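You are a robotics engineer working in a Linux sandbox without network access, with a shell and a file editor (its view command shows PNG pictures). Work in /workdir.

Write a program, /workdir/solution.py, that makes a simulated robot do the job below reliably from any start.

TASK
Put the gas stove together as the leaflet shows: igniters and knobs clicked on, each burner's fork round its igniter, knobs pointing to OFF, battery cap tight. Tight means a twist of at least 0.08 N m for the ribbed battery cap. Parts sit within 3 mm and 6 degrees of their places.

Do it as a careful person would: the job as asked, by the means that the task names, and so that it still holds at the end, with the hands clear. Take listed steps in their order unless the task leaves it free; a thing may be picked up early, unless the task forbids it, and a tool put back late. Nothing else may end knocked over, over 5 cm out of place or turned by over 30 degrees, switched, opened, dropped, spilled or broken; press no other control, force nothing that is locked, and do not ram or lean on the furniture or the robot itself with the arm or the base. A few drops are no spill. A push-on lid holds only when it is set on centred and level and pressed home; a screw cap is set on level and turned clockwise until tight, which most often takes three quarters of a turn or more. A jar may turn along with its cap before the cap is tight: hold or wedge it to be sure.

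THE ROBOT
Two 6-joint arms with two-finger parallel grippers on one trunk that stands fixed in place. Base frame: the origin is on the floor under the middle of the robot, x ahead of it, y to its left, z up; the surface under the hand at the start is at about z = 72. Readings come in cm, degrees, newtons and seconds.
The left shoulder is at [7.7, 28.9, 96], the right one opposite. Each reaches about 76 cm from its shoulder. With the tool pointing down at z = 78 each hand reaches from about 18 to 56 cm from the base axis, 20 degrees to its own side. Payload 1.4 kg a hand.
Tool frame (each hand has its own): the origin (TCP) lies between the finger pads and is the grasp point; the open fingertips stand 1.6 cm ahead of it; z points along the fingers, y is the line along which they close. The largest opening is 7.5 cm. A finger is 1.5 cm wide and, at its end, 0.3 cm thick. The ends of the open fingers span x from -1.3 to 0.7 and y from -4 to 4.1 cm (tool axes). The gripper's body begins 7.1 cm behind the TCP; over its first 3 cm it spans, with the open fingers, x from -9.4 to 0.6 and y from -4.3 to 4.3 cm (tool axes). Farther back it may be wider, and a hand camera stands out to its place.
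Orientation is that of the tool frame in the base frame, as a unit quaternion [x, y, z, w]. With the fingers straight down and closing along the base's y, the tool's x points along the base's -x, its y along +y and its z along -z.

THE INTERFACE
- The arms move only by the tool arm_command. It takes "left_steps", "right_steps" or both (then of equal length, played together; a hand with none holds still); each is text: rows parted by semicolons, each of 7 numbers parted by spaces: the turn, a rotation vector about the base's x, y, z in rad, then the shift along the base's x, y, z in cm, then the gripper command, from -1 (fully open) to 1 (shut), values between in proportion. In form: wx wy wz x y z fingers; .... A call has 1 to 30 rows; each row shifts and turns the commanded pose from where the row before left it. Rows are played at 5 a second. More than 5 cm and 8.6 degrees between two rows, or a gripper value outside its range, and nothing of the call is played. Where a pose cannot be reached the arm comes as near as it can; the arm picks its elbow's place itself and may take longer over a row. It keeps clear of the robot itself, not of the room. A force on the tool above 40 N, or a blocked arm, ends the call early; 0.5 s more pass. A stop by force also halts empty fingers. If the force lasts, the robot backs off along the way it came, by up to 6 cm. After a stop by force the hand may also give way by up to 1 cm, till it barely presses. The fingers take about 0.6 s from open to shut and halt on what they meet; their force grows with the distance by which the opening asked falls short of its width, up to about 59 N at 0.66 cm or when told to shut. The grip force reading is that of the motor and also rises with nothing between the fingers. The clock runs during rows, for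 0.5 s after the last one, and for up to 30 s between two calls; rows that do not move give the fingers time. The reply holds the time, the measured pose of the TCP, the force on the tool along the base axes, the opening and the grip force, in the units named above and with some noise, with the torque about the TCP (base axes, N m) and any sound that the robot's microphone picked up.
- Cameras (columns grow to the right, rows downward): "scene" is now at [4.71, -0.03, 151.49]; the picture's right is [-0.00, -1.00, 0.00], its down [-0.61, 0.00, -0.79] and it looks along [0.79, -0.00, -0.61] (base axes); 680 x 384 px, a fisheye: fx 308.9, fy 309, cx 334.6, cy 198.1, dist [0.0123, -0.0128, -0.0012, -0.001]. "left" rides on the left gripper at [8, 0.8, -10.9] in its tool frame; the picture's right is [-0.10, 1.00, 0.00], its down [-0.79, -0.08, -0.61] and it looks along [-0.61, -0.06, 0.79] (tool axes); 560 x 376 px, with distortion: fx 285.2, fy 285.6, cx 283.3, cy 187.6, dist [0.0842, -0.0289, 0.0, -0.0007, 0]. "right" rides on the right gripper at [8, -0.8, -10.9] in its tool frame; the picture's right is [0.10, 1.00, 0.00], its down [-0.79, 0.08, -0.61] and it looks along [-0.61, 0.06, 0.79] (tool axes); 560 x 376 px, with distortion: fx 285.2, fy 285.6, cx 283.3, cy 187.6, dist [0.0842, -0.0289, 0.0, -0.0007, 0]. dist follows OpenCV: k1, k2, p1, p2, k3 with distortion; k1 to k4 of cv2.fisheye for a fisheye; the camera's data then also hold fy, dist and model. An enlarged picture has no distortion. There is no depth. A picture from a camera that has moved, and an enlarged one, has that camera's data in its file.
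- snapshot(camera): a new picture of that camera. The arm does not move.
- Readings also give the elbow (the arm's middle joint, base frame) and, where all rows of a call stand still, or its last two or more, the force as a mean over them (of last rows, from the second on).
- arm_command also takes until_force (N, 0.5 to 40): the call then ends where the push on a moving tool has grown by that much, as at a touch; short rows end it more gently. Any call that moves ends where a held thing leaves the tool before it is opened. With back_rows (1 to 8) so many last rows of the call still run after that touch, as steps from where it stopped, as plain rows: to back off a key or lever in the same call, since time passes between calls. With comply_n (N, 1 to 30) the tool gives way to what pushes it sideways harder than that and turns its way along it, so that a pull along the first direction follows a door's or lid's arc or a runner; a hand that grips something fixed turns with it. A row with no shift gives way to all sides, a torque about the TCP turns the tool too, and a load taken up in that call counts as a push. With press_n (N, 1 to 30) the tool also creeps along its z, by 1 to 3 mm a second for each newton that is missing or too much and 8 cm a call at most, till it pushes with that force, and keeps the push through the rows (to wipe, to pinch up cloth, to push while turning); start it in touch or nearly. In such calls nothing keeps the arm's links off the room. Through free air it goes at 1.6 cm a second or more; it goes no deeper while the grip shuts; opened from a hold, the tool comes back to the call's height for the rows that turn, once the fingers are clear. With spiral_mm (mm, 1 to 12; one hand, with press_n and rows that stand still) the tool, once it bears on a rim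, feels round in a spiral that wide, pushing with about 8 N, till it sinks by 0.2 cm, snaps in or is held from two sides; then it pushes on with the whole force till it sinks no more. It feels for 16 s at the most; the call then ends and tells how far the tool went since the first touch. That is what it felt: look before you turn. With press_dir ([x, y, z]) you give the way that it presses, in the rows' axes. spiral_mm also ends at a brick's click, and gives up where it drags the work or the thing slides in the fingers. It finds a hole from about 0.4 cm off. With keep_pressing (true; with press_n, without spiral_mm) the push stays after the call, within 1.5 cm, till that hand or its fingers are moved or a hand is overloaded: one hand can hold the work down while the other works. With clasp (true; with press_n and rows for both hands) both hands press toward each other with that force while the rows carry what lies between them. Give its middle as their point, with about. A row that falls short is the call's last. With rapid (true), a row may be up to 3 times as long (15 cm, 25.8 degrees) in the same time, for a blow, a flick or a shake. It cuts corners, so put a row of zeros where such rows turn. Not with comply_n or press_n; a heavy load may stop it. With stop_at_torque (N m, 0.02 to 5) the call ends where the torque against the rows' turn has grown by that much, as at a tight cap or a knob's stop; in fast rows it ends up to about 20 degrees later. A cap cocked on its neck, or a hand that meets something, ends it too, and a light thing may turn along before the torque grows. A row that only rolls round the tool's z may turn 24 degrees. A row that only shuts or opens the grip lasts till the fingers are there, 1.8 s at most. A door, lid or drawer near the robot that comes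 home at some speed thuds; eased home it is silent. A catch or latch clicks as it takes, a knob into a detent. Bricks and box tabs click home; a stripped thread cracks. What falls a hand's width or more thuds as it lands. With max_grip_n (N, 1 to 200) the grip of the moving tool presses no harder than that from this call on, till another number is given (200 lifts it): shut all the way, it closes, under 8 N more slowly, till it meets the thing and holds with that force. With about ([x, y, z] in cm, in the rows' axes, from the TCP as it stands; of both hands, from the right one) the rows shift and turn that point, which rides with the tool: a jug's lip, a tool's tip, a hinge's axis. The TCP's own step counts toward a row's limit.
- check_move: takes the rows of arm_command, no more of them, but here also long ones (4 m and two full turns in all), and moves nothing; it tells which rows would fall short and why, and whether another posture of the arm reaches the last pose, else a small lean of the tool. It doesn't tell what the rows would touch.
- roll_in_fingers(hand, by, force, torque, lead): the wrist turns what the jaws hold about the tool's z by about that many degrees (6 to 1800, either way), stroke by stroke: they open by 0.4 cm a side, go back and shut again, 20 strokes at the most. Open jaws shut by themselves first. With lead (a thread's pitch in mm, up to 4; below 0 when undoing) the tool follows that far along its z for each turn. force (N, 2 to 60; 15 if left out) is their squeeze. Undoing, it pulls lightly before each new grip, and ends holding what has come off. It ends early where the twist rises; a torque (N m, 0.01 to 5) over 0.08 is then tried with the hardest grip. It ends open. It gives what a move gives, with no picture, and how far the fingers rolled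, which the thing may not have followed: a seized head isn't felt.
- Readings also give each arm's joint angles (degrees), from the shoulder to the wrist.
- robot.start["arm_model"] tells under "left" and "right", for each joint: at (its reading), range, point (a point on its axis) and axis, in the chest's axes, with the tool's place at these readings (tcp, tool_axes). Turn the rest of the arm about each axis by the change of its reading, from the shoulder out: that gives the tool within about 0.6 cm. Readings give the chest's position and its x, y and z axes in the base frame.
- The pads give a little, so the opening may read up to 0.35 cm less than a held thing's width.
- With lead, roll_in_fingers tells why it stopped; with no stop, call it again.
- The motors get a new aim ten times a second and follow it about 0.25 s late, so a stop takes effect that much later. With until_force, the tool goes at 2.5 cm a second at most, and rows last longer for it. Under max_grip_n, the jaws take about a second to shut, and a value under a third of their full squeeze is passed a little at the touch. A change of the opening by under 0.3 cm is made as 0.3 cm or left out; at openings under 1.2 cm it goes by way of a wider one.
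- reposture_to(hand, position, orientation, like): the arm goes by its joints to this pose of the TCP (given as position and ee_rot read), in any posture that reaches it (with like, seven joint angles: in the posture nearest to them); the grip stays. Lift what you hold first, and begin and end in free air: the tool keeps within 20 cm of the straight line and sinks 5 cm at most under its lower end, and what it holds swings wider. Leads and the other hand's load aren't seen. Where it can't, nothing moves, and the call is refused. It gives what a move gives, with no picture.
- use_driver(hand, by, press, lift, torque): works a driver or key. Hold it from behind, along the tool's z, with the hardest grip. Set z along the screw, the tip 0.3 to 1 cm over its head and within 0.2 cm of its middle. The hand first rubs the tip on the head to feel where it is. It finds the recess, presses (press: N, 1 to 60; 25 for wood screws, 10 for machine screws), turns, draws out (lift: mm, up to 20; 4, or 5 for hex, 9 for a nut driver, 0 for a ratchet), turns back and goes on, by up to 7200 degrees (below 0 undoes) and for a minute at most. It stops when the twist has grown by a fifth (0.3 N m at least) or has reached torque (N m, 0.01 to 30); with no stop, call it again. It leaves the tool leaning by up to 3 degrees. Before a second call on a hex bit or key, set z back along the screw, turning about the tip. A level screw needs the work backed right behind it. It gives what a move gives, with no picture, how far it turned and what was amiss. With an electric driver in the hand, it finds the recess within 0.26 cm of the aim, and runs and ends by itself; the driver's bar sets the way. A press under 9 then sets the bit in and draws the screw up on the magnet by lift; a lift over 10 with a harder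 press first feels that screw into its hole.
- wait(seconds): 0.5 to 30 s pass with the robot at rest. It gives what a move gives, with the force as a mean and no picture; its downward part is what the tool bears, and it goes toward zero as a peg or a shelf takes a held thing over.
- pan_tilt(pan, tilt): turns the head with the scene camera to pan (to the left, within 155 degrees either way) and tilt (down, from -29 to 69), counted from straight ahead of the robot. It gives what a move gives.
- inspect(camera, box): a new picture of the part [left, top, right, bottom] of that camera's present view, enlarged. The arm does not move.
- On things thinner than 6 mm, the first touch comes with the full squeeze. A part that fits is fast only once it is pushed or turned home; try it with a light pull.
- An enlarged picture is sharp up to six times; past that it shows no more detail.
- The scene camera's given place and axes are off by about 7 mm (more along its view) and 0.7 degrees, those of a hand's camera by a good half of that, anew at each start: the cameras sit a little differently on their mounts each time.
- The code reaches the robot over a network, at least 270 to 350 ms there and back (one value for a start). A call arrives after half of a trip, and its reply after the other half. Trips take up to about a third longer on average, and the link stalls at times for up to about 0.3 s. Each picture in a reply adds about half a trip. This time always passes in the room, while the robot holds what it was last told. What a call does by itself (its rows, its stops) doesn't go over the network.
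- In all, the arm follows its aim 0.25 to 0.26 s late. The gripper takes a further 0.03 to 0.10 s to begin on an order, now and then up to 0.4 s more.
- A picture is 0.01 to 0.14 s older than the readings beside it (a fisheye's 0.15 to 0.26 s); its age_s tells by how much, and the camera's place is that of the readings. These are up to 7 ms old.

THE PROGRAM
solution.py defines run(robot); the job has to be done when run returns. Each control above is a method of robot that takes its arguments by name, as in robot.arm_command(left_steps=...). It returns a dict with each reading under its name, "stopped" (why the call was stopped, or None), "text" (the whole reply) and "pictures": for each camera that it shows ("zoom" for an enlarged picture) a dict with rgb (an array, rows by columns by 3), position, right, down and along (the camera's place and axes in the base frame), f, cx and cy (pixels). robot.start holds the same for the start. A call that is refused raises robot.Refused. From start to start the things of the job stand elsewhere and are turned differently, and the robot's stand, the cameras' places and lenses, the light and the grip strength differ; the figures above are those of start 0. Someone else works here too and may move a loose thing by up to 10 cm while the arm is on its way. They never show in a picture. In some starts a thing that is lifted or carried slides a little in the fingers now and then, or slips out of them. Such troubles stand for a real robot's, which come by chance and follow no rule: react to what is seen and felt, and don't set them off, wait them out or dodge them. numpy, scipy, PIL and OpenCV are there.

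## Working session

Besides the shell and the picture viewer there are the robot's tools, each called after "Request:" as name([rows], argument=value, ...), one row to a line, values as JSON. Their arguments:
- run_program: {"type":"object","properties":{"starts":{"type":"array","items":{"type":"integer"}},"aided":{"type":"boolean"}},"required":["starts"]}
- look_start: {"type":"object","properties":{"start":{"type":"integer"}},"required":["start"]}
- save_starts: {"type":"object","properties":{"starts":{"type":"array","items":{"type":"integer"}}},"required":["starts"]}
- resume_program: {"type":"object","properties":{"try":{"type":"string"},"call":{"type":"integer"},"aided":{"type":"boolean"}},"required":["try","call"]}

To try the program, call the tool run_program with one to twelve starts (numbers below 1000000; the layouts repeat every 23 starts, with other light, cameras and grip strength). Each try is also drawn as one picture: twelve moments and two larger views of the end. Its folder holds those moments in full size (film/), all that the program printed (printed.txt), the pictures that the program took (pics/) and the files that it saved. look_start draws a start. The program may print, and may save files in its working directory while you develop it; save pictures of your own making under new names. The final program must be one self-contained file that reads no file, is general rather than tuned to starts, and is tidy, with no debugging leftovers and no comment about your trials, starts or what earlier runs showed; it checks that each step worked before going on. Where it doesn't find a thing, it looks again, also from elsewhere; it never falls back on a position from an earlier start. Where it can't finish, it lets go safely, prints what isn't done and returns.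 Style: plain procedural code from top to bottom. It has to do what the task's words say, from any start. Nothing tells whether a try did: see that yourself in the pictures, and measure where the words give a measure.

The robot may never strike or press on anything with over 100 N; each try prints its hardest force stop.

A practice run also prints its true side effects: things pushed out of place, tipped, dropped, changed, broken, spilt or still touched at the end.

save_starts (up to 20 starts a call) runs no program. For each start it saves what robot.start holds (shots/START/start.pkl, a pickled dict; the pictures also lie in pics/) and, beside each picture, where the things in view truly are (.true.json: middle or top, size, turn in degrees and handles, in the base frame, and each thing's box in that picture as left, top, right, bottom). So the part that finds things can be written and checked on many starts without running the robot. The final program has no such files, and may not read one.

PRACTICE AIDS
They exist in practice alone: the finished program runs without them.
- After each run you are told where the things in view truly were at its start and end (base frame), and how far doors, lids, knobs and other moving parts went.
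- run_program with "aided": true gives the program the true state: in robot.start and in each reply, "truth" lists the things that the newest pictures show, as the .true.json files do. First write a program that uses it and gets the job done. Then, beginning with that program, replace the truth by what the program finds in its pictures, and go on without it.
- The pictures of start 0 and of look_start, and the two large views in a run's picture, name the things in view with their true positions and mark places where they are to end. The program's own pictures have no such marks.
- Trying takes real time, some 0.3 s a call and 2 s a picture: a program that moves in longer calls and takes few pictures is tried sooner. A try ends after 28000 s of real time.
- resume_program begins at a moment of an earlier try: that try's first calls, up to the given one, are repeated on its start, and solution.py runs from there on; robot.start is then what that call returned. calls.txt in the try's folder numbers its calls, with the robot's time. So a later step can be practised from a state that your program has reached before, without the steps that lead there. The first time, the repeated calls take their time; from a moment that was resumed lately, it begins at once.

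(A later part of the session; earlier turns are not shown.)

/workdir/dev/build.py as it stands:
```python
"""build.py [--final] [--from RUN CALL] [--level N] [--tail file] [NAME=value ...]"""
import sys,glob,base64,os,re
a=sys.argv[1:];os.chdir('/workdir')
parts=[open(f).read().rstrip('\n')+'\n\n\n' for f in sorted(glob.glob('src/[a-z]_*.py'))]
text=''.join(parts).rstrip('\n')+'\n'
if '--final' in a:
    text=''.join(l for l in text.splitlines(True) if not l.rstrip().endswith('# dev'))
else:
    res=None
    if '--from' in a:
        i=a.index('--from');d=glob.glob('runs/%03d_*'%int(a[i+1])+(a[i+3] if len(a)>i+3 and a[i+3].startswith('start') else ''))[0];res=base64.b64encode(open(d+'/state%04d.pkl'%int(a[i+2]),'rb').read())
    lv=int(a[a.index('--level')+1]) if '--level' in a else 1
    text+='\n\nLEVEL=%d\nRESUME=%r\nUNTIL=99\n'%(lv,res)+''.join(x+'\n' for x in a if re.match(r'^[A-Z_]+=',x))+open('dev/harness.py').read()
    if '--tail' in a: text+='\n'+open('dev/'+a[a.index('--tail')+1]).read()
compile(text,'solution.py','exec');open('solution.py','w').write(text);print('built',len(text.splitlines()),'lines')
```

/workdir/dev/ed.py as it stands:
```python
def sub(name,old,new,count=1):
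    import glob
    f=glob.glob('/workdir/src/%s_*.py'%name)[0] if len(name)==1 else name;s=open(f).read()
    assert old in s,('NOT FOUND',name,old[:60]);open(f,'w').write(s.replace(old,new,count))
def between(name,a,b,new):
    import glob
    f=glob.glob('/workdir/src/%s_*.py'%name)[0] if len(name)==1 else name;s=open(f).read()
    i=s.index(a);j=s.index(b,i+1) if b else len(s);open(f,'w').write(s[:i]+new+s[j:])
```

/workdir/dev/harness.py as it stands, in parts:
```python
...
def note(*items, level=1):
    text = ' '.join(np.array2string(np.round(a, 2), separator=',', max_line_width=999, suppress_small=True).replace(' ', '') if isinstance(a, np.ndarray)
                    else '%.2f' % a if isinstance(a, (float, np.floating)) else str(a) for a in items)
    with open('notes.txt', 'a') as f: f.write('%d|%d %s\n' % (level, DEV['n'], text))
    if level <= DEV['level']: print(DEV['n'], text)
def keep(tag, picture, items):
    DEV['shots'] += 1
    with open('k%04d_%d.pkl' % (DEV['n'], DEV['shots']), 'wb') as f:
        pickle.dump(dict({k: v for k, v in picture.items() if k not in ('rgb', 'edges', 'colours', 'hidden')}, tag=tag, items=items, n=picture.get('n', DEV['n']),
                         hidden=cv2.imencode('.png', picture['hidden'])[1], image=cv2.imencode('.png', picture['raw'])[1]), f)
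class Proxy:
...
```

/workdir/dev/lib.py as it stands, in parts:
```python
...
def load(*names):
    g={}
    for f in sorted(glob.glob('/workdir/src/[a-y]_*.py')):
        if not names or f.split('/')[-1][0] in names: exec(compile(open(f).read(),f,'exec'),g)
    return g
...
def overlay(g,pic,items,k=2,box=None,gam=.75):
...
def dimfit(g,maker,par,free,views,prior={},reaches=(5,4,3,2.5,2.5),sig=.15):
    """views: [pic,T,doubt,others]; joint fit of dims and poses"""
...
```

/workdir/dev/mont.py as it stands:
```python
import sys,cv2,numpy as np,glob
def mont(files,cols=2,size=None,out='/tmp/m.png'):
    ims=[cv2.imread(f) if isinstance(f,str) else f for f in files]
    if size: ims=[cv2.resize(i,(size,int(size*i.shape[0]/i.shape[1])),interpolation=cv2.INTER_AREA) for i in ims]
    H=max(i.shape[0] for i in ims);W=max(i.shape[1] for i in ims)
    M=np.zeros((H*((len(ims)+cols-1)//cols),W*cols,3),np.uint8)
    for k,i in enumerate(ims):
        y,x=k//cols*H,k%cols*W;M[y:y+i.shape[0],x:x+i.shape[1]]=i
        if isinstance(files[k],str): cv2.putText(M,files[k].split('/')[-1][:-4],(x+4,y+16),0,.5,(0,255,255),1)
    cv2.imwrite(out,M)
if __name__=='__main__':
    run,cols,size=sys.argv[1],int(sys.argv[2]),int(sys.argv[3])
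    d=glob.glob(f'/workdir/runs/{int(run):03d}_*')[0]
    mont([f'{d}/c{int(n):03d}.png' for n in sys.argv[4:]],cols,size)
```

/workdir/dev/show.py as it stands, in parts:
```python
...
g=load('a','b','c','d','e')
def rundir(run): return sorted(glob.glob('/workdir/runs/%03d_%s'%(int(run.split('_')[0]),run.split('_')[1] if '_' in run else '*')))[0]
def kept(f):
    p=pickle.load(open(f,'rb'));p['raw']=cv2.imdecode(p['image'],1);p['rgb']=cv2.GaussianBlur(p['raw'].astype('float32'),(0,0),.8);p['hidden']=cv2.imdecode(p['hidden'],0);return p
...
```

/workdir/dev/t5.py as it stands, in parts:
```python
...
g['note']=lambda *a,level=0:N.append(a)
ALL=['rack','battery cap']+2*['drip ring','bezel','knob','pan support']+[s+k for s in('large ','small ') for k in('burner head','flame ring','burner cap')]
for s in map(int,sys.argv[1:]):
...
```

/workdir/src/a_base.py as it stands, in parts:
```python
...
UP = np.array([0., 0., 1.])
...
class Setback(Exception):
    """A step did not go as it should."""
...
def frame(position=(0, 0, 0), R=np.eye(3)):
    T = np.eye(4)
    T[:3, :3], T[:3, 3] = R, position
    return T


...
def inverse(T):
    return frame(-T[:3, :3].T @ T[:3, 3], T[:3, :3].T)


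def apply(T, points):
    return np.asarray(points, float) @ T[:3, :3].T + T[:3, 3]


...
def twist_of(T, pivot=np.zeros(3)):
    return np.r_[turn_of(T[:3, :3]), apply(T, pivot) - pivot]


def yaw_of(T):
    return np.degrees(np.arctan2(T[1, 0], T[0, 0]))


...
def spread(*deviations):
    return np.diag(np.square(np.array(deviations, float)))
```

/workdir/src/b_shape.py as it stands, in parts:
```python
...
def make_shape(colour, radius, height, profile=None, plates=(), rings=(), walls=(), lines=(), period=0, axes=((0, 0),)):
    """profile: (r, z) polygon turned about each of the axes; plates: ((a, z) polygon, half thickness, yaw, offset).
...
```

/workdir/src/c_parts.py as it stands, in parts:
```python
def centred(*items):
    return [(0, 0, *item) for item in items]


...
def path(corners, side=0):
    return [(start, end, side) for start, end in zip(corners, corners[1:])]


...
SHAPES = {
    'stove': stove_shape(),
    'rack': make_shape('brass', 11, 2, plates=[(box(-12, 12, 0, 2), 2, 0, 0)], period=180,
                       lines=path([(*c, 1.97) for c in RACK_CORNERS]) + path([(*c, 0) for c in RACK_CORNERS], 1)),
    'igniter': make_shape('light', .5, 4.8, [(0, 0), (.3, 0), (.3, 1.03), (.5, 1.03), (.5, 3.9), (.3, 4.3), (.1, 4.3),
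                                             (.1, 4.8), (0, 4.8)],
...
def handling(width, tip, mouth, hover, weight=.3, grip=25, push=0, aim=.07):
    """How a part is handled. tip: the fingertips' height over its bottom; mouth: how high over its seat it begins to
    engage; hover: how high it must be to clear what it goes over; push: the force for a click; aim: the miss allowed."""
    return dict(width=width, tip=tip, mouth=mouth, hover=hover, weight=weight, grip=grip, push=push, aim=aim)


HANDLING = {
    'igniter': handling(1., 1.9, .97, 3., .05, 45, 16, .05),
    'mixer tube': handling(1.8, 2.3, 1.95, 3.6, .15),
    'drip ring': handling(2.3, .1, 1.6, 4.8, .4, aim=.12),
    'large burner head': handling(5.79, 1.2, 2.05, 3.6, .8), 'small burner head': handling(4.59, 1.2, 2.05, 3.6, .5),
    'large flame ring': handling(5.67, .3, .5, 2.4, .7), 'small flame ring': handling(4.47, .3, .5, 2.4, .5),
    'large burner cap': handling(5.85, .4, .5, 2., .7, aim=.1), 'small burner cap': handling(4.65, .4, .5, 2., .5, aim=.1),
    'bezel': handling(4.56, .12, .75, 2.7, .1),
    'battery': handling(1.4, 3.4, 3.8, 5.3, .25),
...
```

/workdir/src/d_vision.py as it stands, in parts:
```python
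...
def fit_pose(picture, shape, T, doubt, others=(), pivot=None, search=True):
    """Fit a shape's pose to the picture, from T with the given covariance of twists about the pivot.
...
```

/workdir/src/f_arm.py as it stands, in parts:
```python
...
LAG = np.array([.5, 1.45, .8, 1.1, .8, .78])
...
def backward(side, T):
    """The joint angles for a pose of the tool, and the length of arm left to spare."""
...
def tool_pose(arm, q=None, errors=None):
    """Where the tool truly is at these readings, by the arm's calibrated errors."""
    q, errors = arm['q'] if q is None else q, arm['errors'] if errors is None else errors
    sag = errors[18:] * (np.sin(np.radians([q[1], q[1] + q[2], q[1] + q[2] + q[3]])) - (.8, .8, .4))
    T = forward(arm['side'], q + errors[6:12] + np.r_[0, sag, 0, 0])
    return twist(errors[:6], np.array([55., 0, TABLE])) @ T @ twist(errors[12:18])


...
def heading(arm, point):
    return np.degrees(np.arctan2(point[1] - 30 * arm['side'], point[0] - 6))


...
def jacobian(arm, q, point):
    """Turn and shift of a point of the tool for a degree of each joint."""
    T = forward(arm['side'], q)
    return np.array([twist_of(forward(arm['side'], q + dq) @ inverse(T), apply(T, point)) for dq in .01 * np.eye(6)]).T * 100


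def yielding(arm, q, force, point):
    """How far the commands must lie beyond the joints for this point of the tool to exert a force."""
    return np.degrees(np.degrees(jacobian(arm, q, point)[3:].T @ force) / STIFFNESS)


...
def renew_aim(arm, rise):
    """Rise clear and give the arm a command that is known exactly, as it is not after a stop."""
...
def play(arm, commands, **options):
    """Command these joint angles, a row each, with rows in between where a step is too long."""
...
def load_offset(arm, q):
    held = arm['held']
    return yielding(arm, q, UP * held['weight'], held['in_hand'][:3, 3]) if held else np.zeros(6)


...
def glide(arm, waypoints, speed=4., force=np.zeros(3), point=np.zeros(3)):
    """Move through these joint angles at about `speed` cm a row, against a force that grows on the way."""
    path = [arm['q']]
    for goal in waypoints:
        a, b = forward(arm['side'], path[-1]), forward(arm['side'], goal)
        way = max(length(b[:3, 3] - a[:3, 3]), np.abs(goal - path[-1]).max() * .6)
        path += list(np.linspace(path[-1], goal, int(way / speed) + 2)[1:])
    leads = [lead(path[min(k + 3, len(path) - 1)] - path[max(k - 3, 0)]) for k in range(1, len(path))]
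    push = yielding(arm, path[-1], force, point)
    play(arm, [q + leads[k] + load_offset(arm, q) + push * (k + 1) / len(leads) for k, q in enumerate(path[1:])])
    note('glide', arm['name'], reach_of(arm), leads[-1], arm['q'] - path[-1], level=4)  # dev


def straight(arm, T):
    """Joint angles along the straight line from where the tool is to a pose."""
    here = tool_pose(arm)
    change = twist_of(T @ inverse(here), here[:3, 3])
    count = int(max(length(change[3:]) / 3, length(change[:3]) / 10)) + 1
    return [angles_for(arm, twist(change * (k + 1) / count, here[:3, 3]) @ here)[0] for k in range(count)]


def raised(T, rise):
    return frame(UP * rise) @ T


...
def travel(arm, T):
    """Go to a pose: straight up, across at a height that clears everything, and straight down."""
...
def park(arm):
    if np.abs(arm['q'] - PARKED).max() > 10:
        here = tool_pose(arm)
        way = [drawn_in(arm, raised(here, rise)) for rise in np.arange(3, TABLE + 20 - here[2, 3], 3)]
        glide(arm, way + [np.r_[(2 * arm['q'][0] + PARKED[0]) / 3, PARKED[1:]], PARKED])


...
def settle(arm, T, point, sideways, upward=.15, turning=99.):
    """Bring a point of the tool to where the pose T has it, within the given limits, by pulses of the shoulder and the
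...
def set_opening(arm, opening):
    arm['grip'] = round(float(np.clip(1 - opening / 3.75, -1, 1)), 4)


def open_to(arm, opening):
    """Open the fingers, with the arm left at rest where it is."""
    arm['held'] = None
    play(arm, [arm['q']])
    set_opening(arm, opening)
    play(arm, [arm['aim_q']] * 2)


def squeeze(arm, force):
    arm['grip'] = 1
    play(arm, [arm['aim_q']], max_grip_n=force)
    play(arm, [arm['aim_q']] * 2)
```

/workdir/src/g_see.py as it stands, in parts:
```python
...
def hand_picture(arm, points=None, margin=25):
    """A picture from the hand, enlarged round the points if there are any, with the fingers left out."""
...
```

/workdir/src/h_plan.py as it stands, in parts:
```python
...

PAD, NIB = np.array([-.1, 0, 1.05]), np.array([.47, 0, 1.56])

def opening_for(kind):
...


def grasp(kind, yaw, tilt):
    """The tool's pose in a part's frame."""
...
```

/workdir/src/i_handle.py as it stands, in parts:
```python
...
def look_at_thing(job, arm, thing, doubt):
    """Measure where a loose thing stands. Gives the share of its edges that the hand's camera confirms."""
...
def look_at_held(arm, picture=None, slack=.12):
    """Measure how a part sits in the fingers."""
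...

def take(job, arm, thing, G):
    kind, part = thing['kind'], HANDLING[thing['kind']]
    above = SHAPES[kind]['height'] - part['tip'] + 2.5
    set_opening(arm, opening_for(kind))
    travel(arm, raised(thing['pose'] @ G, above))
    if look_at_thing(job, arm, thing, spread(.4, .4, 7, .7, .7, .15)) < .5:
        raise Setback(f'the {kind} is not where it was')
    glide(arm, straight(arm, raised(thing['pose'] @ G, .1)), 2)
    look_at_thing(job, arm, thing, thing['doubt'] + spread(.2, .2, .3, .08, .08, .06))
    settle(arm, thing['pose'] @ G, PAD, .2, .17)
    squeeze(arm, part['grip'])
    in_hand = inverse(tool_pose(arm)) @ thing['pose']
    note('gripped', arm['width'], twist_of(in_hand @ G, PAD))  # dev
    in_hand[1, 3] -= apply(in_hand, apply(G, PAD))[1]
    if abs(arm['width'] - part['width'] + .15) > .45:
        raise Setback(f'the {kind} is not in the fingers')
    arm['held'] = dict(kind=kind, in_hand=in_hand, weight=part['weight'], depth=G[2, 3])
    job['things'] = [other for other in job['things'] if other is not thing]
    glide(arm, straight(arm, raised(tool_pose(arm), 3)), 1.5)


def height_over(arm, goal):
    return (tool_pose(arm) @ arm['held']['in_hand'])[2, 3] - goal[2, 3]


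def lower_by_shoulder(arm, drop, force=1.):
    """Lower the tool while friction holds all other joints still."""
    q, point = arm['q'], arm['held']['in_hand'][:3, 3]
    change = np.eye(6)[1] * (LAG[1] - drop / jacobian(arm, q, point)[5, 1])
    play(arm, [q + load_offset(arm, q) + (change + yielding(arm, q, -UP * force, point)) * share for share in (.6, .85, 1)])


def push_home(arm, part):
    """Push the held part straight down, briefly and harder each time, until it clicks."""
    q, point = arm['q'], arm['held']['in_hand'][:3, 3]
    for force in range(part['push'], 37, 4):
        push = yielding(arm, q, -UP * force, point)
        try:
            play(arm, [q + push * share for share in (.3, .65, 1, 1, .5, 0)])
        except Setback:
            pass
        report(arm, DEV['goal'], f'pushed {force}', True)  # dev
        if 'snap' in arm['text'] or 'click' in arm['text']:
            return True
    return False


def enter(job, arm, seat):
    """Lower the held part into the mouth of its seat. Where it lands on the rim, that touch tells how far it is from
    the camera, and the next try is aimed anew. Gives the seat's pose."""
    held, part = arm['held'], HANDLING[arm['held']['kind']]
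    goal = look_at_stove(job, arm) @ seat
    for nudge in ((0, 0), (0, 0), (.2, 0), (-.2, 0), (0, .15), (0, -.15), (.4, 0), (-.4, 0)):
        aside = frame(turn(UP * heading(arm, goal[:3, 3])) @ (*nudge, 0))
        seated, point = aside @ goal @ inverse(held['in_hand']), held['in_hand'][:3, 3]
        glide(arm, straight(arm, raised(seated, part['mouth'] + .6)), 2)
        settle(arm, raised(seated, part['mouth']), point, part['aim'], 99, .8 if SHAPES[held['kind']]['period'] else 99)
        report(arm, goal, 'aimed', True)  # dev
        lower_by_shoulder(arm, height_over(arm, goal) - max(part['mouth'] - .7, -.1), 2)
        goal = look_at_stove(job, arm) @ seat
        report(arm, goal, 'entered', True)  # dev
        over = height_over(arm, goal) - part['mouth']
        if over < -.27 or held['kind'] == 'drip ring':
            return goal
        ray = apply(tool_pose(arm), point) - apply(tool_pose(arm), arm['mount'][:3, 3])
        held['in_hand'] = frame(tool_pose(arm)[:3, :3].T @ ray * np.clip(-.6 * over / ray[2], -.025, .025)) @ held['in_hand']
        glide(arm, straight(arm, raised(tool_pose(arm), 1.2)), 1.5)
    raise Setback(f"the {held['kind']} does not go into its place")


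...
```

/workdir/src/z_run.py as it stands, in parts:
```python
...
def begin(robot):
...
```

```bash
cd /workdir/dev; python - <<'E'
from ed import *
sub('f',"""    play(arm, [q + leads[k] + load_offset(arm, q) + push * (k + 1) / len(leads) for k, q in enumerate(path[1:])])
""","""    commands = [q + leads[k] + load_offset(arm, q) + push * (k + 1) / len(leads) for k, q in enumerate(path[1:])]
    play(arm, commands + commands[-1:] * 2)
""")
sub('h',"PAD, NIB = np.array([-.1, 0, 1.05]), np.array([.47, 0, 1.56])","PAD, NIB = np.array([-.1, 0, 1.05]), np.array([.6, 0, 1.6])")
sub('c',"'drip ring': handling(2.3, .1, 1.6, 4.8, .4, aim=.12)","'drip ring': handling(2.2, 0, 1.6, 4.8, .6, 10, aim=.12)")
sub('c',"handling(5.79, 1.2, 2.05, 3.6, .8), 'small burner head': handling(4.59, 1.2,","handling(5.79, 0, 2.05, 3.6, .8), 'small burner head': handling(4.59, 0,")
sub('c',"handling(5.67, .3, .5, 2.4, .7), 'small flame ring': handling(4.47, .3,","handling(5.67, 0, .5, 2.4, .7), 'small flame ring': handling(4.47, 0,")
sub('c',"handling(5.85, .4, .5, 2., .7, aim=.1), 'small burner cap': handling(4.65, .4,","handling(5.85, 0, .5, 2., .7, aim=.1), 'small burner cap': handling(4.65, 0,")
sub('c',"handling(4.56, .12,","handling(4.56, 0,")
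between('i',"def take(","def push_home",'''def take(job, arm, thing, G):
    """Grip a thing. Where the grasp is at its very bottom, the fingertips first come to rest on the ground."""
    kind, part, ground = thing['kind'], HANDLING[thing['kind']], thing['pose'][2, 3]
    over = lambda rise: raised(thing['pose'] @ G, rise + ground - thing['pose'][2, 3])
    stop = 0 if part['tip'] else .6
    set_opening(arm, opening_for(kind))
    travel(arm, over(SHAPES[kind]['height'] - part['tip'] + 2.2))
    if look_at_thing(job, arm, thing, spread(.4, .4, 7, .7, .7, .15)) < .5:
        raise Setback(f'the {kind} is not where it was')
    glide(arm, straight(arm, over(stop)), 2)
    look_at_thing(job, arm, thing, thing['doubt'] + spread(.2, .2, .3, .08, .08, .06))
    settle(arm, over(0), PAD, .2, 99 if stop else .2)
    if stop:
        lower_by_shoulder(arm, tool_pose(arm)[2, 3] - over(-.15)[2, 3], PAD)
    note('down', twist_of(tool_pose(arm) @ inverse(over(0)), over(0)[:3, 3]), arm['force'])  # dev
    squeeze(arm, part['grip'])
    in_hand = inverse(tool_pose(arm)) @ thing['pose']
    note('gripped', arm['width'], twist_of(in_hand @ G, PAD))  # dev
    in_hand[1, 3] -= apply(in_hand, apply(G, PAD))[1]
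    if abs(arm['width'] - part['width'] + .15) > .45:
        raise Setback(f'the {kind} is not in the fingers')
    arm['held'] = dict(kind=kind, in_hand=in_hand, weight=part['weight'], depth=G[2, 3])
    job['things'] = [other for other in job['things'] if other is not thing]
    glide(arm, straight(arm, raised(tool_pose(arm), 3)), 1.5)


def height_over(arm, goal):
    return (tool_pose(arm) @ arm['held']['in_hand'])[2, 3] - goal[2, 3]


def lower_by_shoulder(arm, drop, point, force=1.5):
    """Lower a point of the tool while friction holds all other joints still."""
    q = arm['q']
    change = np.eye(6)[1] * (LAG[1] - drop / jacobian(arm, q, point)[5, 1])
    play(arm, [q + load_offset(arm, q) + (change + yielding(arm, q, -UP * force, point)) * share for share in (.6, .85, 1, 1)])


''')
sub('i',"max(part['mouth'] - .7, -.1), 2)","max(part['mouth'] - .7, -.1), point, 2)")
E
cat > r4.py <<'E'
def run(robot):
    robot = Proxy(robot); job = begin(robot); arm = job['arms']['left']; park(job['arms']['right'])
    ring = max((t for t in job['things'] if t['kind'] == 'drip ring'), key=lambda t: t['pose'][1, 3])
    for force, tilt in ((10, 30), (6, 30), (16, 30), (10, 10), (40, 10)):
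        HANDLING['drip ring']['grip'] = force; note('---', force, tilt)
        G = grasp('drip ring', heading(arm, ring['pose'][:3, 3]) - yaw_of(ring['pose']) + 8, tilt)
        ring['pose'][2, 3] = 72
        try:
            take(job, arm, ring, G)
            note('lifted', arm['width']); play(arm, [arm['aim_q']] * 10); note('later', arm['width'])
            p = hand_picture(arm); look_at_held(arm, p, .5)
            glide(arm, straight(arm, raised(tool_pose(arm), -3)), 1.5)
        except Setback as e:
            note('failed', e); keep('failed', hand_picture(arm), [('drip ring', ring['pose'])])
        open_to(arm, 4.5); renew_aim(arm, 4.)
        look_at_thing(job, arm, ring, spread(.4, .4, 7, 1.2, 1.2, .15))
E
cd ..; python dev/build.py --from 17 153 --tail r4.py
```

```text
built 1252 lines
```

Request:
resume_program(try="017_start0", call=153)

```text
start 0: the program ran to its end; ended at 407 s after 79 calls; force stops 0; side effects: none; picture: runs/019_start0/film.png
truly, at the start (base frame, cm): cream gas stove middle [61.2, 4.7, 75.9], turned -85.0 degrees; brass mixer tube middle [36.6, 14.8, 74.6], turned -75.0 degrees; drip ring middle [41.0, 45.6, 72.9], turned -88.0 degrees; large burner head middle [58.4, 33.6, 73.4], turned -64.0 degrees; large flame ring middle [49.2, 33.0, 72.6], turned -89.0 degrees; large burner cap middle [37.1, 31.5, 72.7], turned -92.0 degrees; black pan support middle [62.6, 52.5, 74.4], turned -97.0 degrees; chrome knob bezel middle [34.8, 23.2, 72.4], turned -78.0 degrees; brass mixer tube middle [41.9, -4.5, 74.6], turned -75.0 degrees; drip ring middle [44.8, -42.6, 72.9], turned -107.0 degrees; small burner head middle [56.9, -28.3, 73.4], turned -82.0 degrees; small flame ring middle [46.8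, -23.9, 72.6], turned -99.0 degrees; small burner cap middle [36.7, -22.2, 72.7], turned -84.0 degrees; black pan support middle [64.9, -43.3, 74.4], turned -92.0 degrees; chrome knob bezel middle [39.3, -14.3, 72.4], turned -102.0 degrees; green igniter battery middle [39.3, 5.1, 75.1], turned -75.0 degrees
truly, at the end (base frame, cm): cream gas stove middle [61.2, 4.7, 75.9], turned -85.0 degrees; drip ring middle [41.5, 44.4, 72.9], turned -106.0 degrees; large burner head middle [58.4, 33.6, 73.4], turned -64.0 degrees; large flame ring middle [49.2, 33.0, 72.6], turned -89.0 degrees; large burner cap middle [37.1, 31.5, 72.7], turned -92.0 degrees; black pan support middle [62.6, 52.5, 74.4], turned -97.0 degrees; chrome knob bezel middle [34.8, 23.2, 72.4], turned -78.0 degrees; brass mixer tube middle [65.4, -3.8, 77.2], turned -88.0 degrees; drip ring middle [44.8, -42.6, 72.9], turned -107.0 degrees; small burner head middle [56.9, -28.3, 73.4], turned -82.0 degrees; small flame ring middle [46.8, -23.9, 72.6], turned -99.0 degrees; small burner cap middle [36.7, -22.2, 72.7], turned -84.0 degrees; black pan support middle [64.9, -43.3, 74.4], turned -92.0 degrees; chrome knob bezel middle [39.3, -14.3, 72.4], turned -102.0 degrees; green igniter battery middle [38.9, 5.1, 75.1], turned -76.0 degrees; black stove knob middle [69.7, 36.3, 73.3], turned -119.0 degrees
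154 --- 10 30
156 thing drip ring 0.83 [0.01,0.27,-0.03,0.01,0.14,-0.07] -0.07
158 thing drip ring 0.77 [-0.07,0.05,0.02,-0.02,0.,-0.06] -0.14
160 down [-0.36,0.24,-0.33,-0.02,-0.1,-0.05] [-1.2,-1.3,5.8]
162 gripped 2.07 [-0.32,-0.52,-0.35,-0.03,0.14,0.1]
163 STOP stopped in row 6 (left hand): the held thing left the tool; the commanded pose is now the measured one
163 failed stopped in row 6 (left hand): the held thing left the tool; the commanded pose is now the measured one
169 thing drip ring 0.63 [0.06,0.29,-3.04,0.01,-0.36,0.06] -0.07
169 --- 6 30
171 thing drip ring 0.82 [0.07,-0.26,-0.31,-0.,-0.13,-0.11] -0.11
173 thing drip ring 0.84 [-0.17,-0.01,0.34,-0.02,-0.04,-0.03] -0.13
175 down [-0.49,-0.02,-0.63,-0.01,-0.07,-0.08] [-2.5,-1.4,7.7]
177 gripped 2.92 [-0.41,-0.19,-0.17,0.01,-0.04,0.05]
177 failed the drip ring is not in the fingers
183 thing drip ring 0.56 [0.25,0.1,3.11,-0.41,-0.14,-0.02] -0.15
183 --- 16 30
185 thing drip ring 0.86 [-0.09,-0.14,0.11,-0.02,-0.13,-0.05] -0.05
187 thing drip ring 0.81 [-0.14,-0.03,-0.08,-0.02,-0.02,-0.09] -0.15
189 down [-0.18,0.56,0.14,-0.25,-0.02,-0.04] [-2.3,-0.4,7.3]
191 gripped 2.01 [-0.05,-0.53,0.11,-0.14,-0.05,0.18]
192 lifted 1.50
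193 later 1.50
194 held 0.34 [-1.08,-1.94,1.8,0.91,-0.21,0.35]
200 thing drip ring 0.75 [0.12,0.03,2.89,0.47,-0.13,0.03] -0.11
200 --- 10 10
202 thing drip ring 0.91 [0.04,-0.12,-0.01,-0.08,-0.11,-0.07] -0.07
204 thing drip ring 0.84 [-0.02,-0.01,-2.31,0.02,-0.06,-0.01] -0.08
206 down [-0.8,-0.19,2.61,-0.22,-0.15,0.1] [-1.5,-0.6,5.9]
208 gripped 1.94 [0.02,-0.25,2.57,-0.26,-0.08,0.17]
209 STOP stopped in row 6 (left hand): the held thing left the tool; the commanded pose is now the measured one
209 failed stopped in row 6 (left hand): the held thing left the tool; the commanded pose is now the measured one
215 thing drip ring 0.91 [0.06,-0.07,-0.08,-0.1,0.04,0.04] -0.03
215 --- 40 10
217 thing drip ring 0.92 [-0.01,0.12,0.06,-0.01,-0.04,-0.05] -0.05
219 thing drip ring 0.82 [-0.05,0.01,0.03,0.02,-0.01,-0.03] -0.09
221 down [-0.12,-0.08,0.14,-0.19,0.04,0.07] [-1.3,-0.1,6.]
223 gripped 1.90 [-0.18,0.22,0.17,-0.08,-0.08,0.17]
224 lifted 1.36
225 later 1.33
226 held 0.32 [-2.14,-0.13,0.72,0.34,0.1,0.75]
232 thing drip ring 0.93 [0.02,-0.14,-0.07,0.7,-0.21,0.06] -0.03
```

```bash
cd /workdir/dev; python show.py 19 3 465 held failed
```

```text
(no output)
```

View /tmp/m.png

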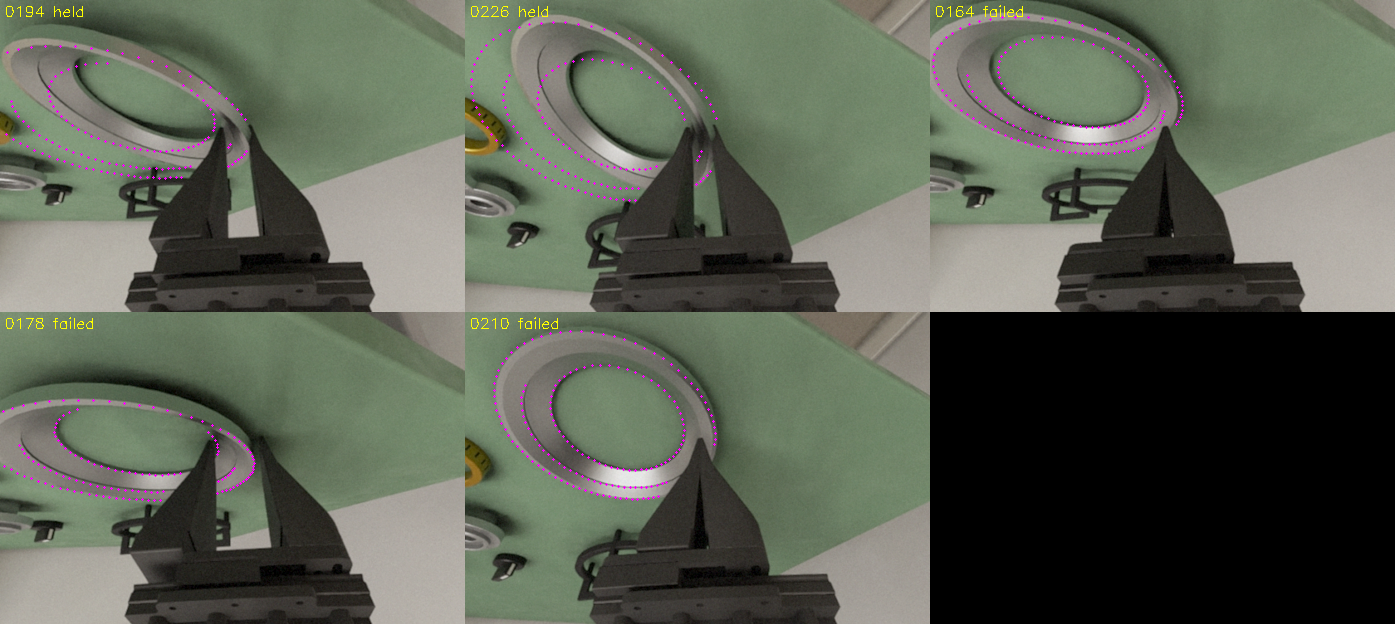

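```bash
cd /workdir/dev; cat > t17.py <<'E'
from show import *
globals().update({k:v for k,v in g.items() if not k.startswith('__')})
K=lambda r,n:kept(sorted(glob.glob(rundir(r)+'/k%04d_*.pkl'%n))[0])
def drip(ri,za,rs,zb,zc,rr,ro,zo,rn=5.85,h=1.8):
    return make_shape('light',6.8,1.8,[(ri,0),(rn,0),(rn,zo),(ro,zo),(ro,h),(rr,h),(rs,zc),(rs,zb),(ri,za)],
      rings=centred((ri,0,-1),(ri,za,0),(rs,zb,-1),(rs,zc,-1),(rr,h,0),(ro,h,0),(ro,zo,1)))
par=dict(ri=4.56,za=.25,rs=5.67,zb=1.,zc=1.15,rr=6.5,ro=6.79,zo=1.);V=[]
for r,n in (('18',157),('18',162),('18',167),('18',172),('17',156),('17',158),('19',156),('19',158),('19',202),('19',204)):
    p=K(r,n);T=p['items'][0][1];p['hidden'][:]=p['hidden']
    T,s,_=fit_pose(p,drip(**par),T,spread(.5,.5,.1,.4,.4,.2));V.append([p,T,spread(.5,.5,.1,.3,.3,.2),()]);print(n,round(s,2),T[:3,3].round(2))
for it in range(2): dimfit(g,drip,par,['ri','za','rs','zb','zc','rr','zo'],V,sig=.2,reaches=(6,4,3,2.5))
print([v[1][2,3].round(2) for v in V])
Z=[(K('18',n),V[k][1]) for n,k in ((163,1),(168,2))]
mont([overlay(g,dict(p,rgb=p['raw'].astype('float32')),[(drip(**par),T)],k=1.24) for p,T in [V[1][:2],V[5][:2]]+Z],2)
E
python t17.py
```

```text
157 0.45 [41.55 46.06 71.91]
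162 0.49 [41.57 46.17 71.9 ]
167 0.53 [41.58 46.06 71.97]
172 0.71 [41.46 46.03 71.97]
156 0.72 [41.47 46.1  71.94]
158 0.64 [41.48 46.19 71.82]
156 0.75 [41.51 46.13 71.94]
158 0.68 [41.49 46.13 71.88]
202 0.74 [41.41 45.06 71.92]
204 0.67 [41.45 44.99 71.91]
  rms [0.3, 0.86, 0.36, 0.33, 0.29, 0.3, 0.28, 0.29, 0.4, 0.32] ri=4.582(3) za=0.289(5) rs=5.677(6) zb=1.152(6) zc=1.152(6) rr=6.483(3) zo=1.094(5)
  rms [0.29, 0.87, 0.35, 0.36, 0.3, 0.27, 0.3, 0.29, 0.38, 0.36] ri=4.581(3) za=0.289(5) rs=5.681(6) zb=1.150(6) zc=1.150(6) rr=6.482(3) zo=1.093(5)
[np.float64(71.86), np.float64(71.9), np.float64(71.91), np.float64(71.96), np.float64(71.92), np.float64(71.8), np.float64(71.93), np.float64(71.87), np.float64(71.92), np.float64(71.9)]
```

View /tmp/m.png

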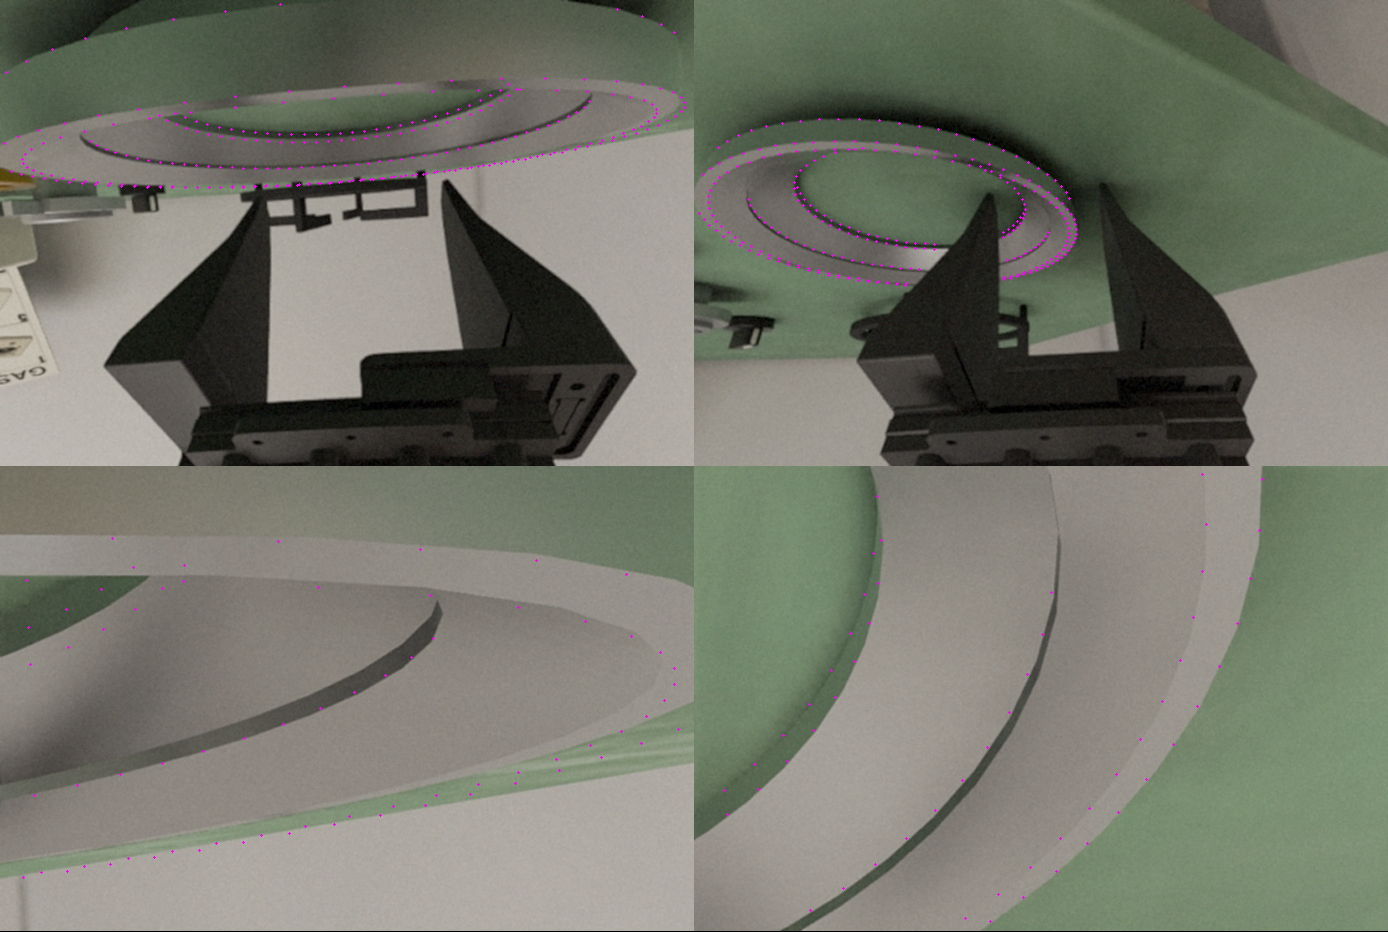

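```bash
cd /workdir/dev; cat t5.py | head -30; cat > t18.py <<'E'
from lib import *
g=load();globals().update({k:v for k,v in g.items() if not k.startswith('__')})
for tilt in (40,45,50,55,58,61,64):
    out=[]
    for tip in (0,1.,1.6):
        HANDLING['battery cap']['tip']=tip;G=grasp('battery cap',0,tilt)
        row=[]
        for m in (2,1.4,.3):
            row.append(max(d for d in np.arange(55,80,.1) if backward(-1,frame((6+d,-30,72))@G)[1]>m).round(1))
        out.append((row,apply(G,(8,0,-10.9))[2].round(1)))
    print(tilt,str(out).replace('np.float64',''))
E
python t18.py; grep -h "battery cap\|knob" ../runs/0{12,13,17}*/notes.txt | grep True | head; python - <<'E'
import glob,json,numpy as np
for s in range(20):
    T={}
    for f in glob.glob(f'/workdir/shots/{s}/pics/*.true.json'):
        for t in json.load(open(f))['things']: T[(t['name'],tuple(t['centre']))]=t
    S=[t for (n,_),t in T.items() if 'gas stove' in n][0];a=np.radians(S['yaw']);R=np.array([[np.cos(a),-np.sin(a)],[np.sin(a),np.cos(a)]]);o=np.array(S['centre'][:2])-R@(1.15,0)
    print(s,o.round(1),S['yaw'],[(n[-8:],(R.T@(np.array(c[:2])-o)).round(0).tolist(),round(min(np.hypot(c[0]-6,c[1]-y) for y in (30,-30)),1)) for (n,c),t in T.items() if n.endswith(('knob','battery cap'))])
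E
```

```text
from lib import *
import makers
g=load('a','b','c','d','e');globals().update({k:v for k,v in g.items() if not k.startswith('__')})
N=[]
g['note']=lambda *a,level=0:N.append(a)
ALL=['rack','battery cap']+2*['drip ring','bezel','knob','pan support']+[s+k for s in('large ','small ') for k in('burner head','flame ring','burner cap')]
for s in map(int,sys.argv[1:]):
    ps,S,L=makers.survey_pics(s);t=time.time();w=read_picture(rawpic(f'011_start{s}',4));m,T=find_stove(w);T2,q,_=fit_pose(ps[1],SHAPES['stove'],T,spread(.8,.8,3,1.2,1.2,1))
    S=upright([*T2[:2,3],72],yaw_of(T2));E=S@inverse(T2)
    for p in ps:p['pose']=E@p['pose']
    N.clear();th=find_things(ps,ALL,table_grid(S[:3,3],70,.45));t=time.time()-t
    print(s,'stove',round(m,2),round(q,2),(T[:3,3]-T2[:3,3]).round(1),'n',len(th),'t',round(t,1),'other',sorted([(round(float(a[2]),2),a[1],a[3][:2].round().tolist()) for a in N if all(length(a[3]-x['pose'][:3,3])>2.5 or x['kind']!=a[1] for x in th)])[-2:],'lowest',sorted((round(float(a[2]),2),a[1]) for a in N if a[5] and a[2]>1.1)[:3])
    print('    ',[(x['kind'],x['pose'][:2,3].round(1).tolist(),round(float(min(length(x['pose'][:2,3]-(6,y)) for y in(30,-30))),1),round(wrap(yaw_of(x['pose'])-yaw_of(S)))) for x in th if x['kind'] in('knob','battery cap')])
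40 [([(64.4), (65.0), (66.1)], (4.8)), ([(64.4), (65.0), (66.1)], (5.8)), ([(64.4), (65.0), (66.1)], (6.4))]
45 [([(66.2), (66.8), (67.9)], (3.6)), ([(66.3), (66.9), (68.0)], (4.6)), ([(66.3), (66.9), (68.0)], (5.2))]
50 [([(67.9), (68.5), (69.6)], (2.4)), ([(68.0), (68.6), (69.7)], (3.4)), ([(68.0), (68.6), (69.7)], (4.0))]
55 [([(69.4), (70.0), (71.1)], (1.1)), ([(69.5), (70.1), (71.2)], (2.1)), ([(69.5), (70.1), (71.2)], (2.7))]
58 [([(70.2), (70.8), (71.9)], (0.3)), ([(70.3), (70.9), (72.0)], (1.3)), ([(70.4), (71.0), (72.1)], (1.9))]
61 [([(70.9), (71.5), (72.6)], (-0.4)), ([(71.0), (71.6), (72.7)], (0.6)), ([(71.1), (71.7), (72.8)], (1.2))]
64 [([(71.5), (72.1), (73.3)], (-1.2)), ([(71.7), (72.3), (73.4)], (-0.2)), ([(71.8), (72.4), (73.5)], (0.4))]
2|13 sighting battery cap 1.91 [77.74,-31.91,72.] 4.48 True
2|13 sighting knob 1.77 [70.07,36.55,72.01] -121.00 True
2|13 sighting knob 1.75 [68.31,-28.98,72.02] -67.83 True
2|13 sighting battery cap 1.89 [77.94,-31.99,72.01] -1.32 True
2|13 sighting knob 1.79 [70.26,36.64,72.] -120.73 True
2|13 sighting knob 1.73 [68.47,-29.05,72.04] -67.64 True
0 [61.1  5.8] -85.0 []
1 [62.5  4. ] -91.0 []
2 [56.3 21.8] -85.0 []
3 [57.3  3.7] -92.0 []
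4 [62.4  7.1] -92.0 []
5 [61.5  3.8] -90.0 []
6 [61.2  5.8] -95.0 []
7 [58.7  3.1] -92.0 []
8 [58.5  7.1] -85.0 []
9 [61.1  7.2] -83.0 []
10 [41.4 39.3] -94.0 []
11 [59.7  5.5] -82.0 []
12 [63.   7.1] -97.0 []
13 [62.5  7.4] -91.0 []
14 [60.3  6.1] -99.0 []
15 [58.7  6.2] -90.0 []
16 [61.1  6.7] -100.0 []
17 [58.1  8.1] -86.0 []
18 [57.2  4.4] -91.0 []
19 [62.7  7.1] -87.0 []grep: ../runs/012*/notes.txt: No such file or directory
```

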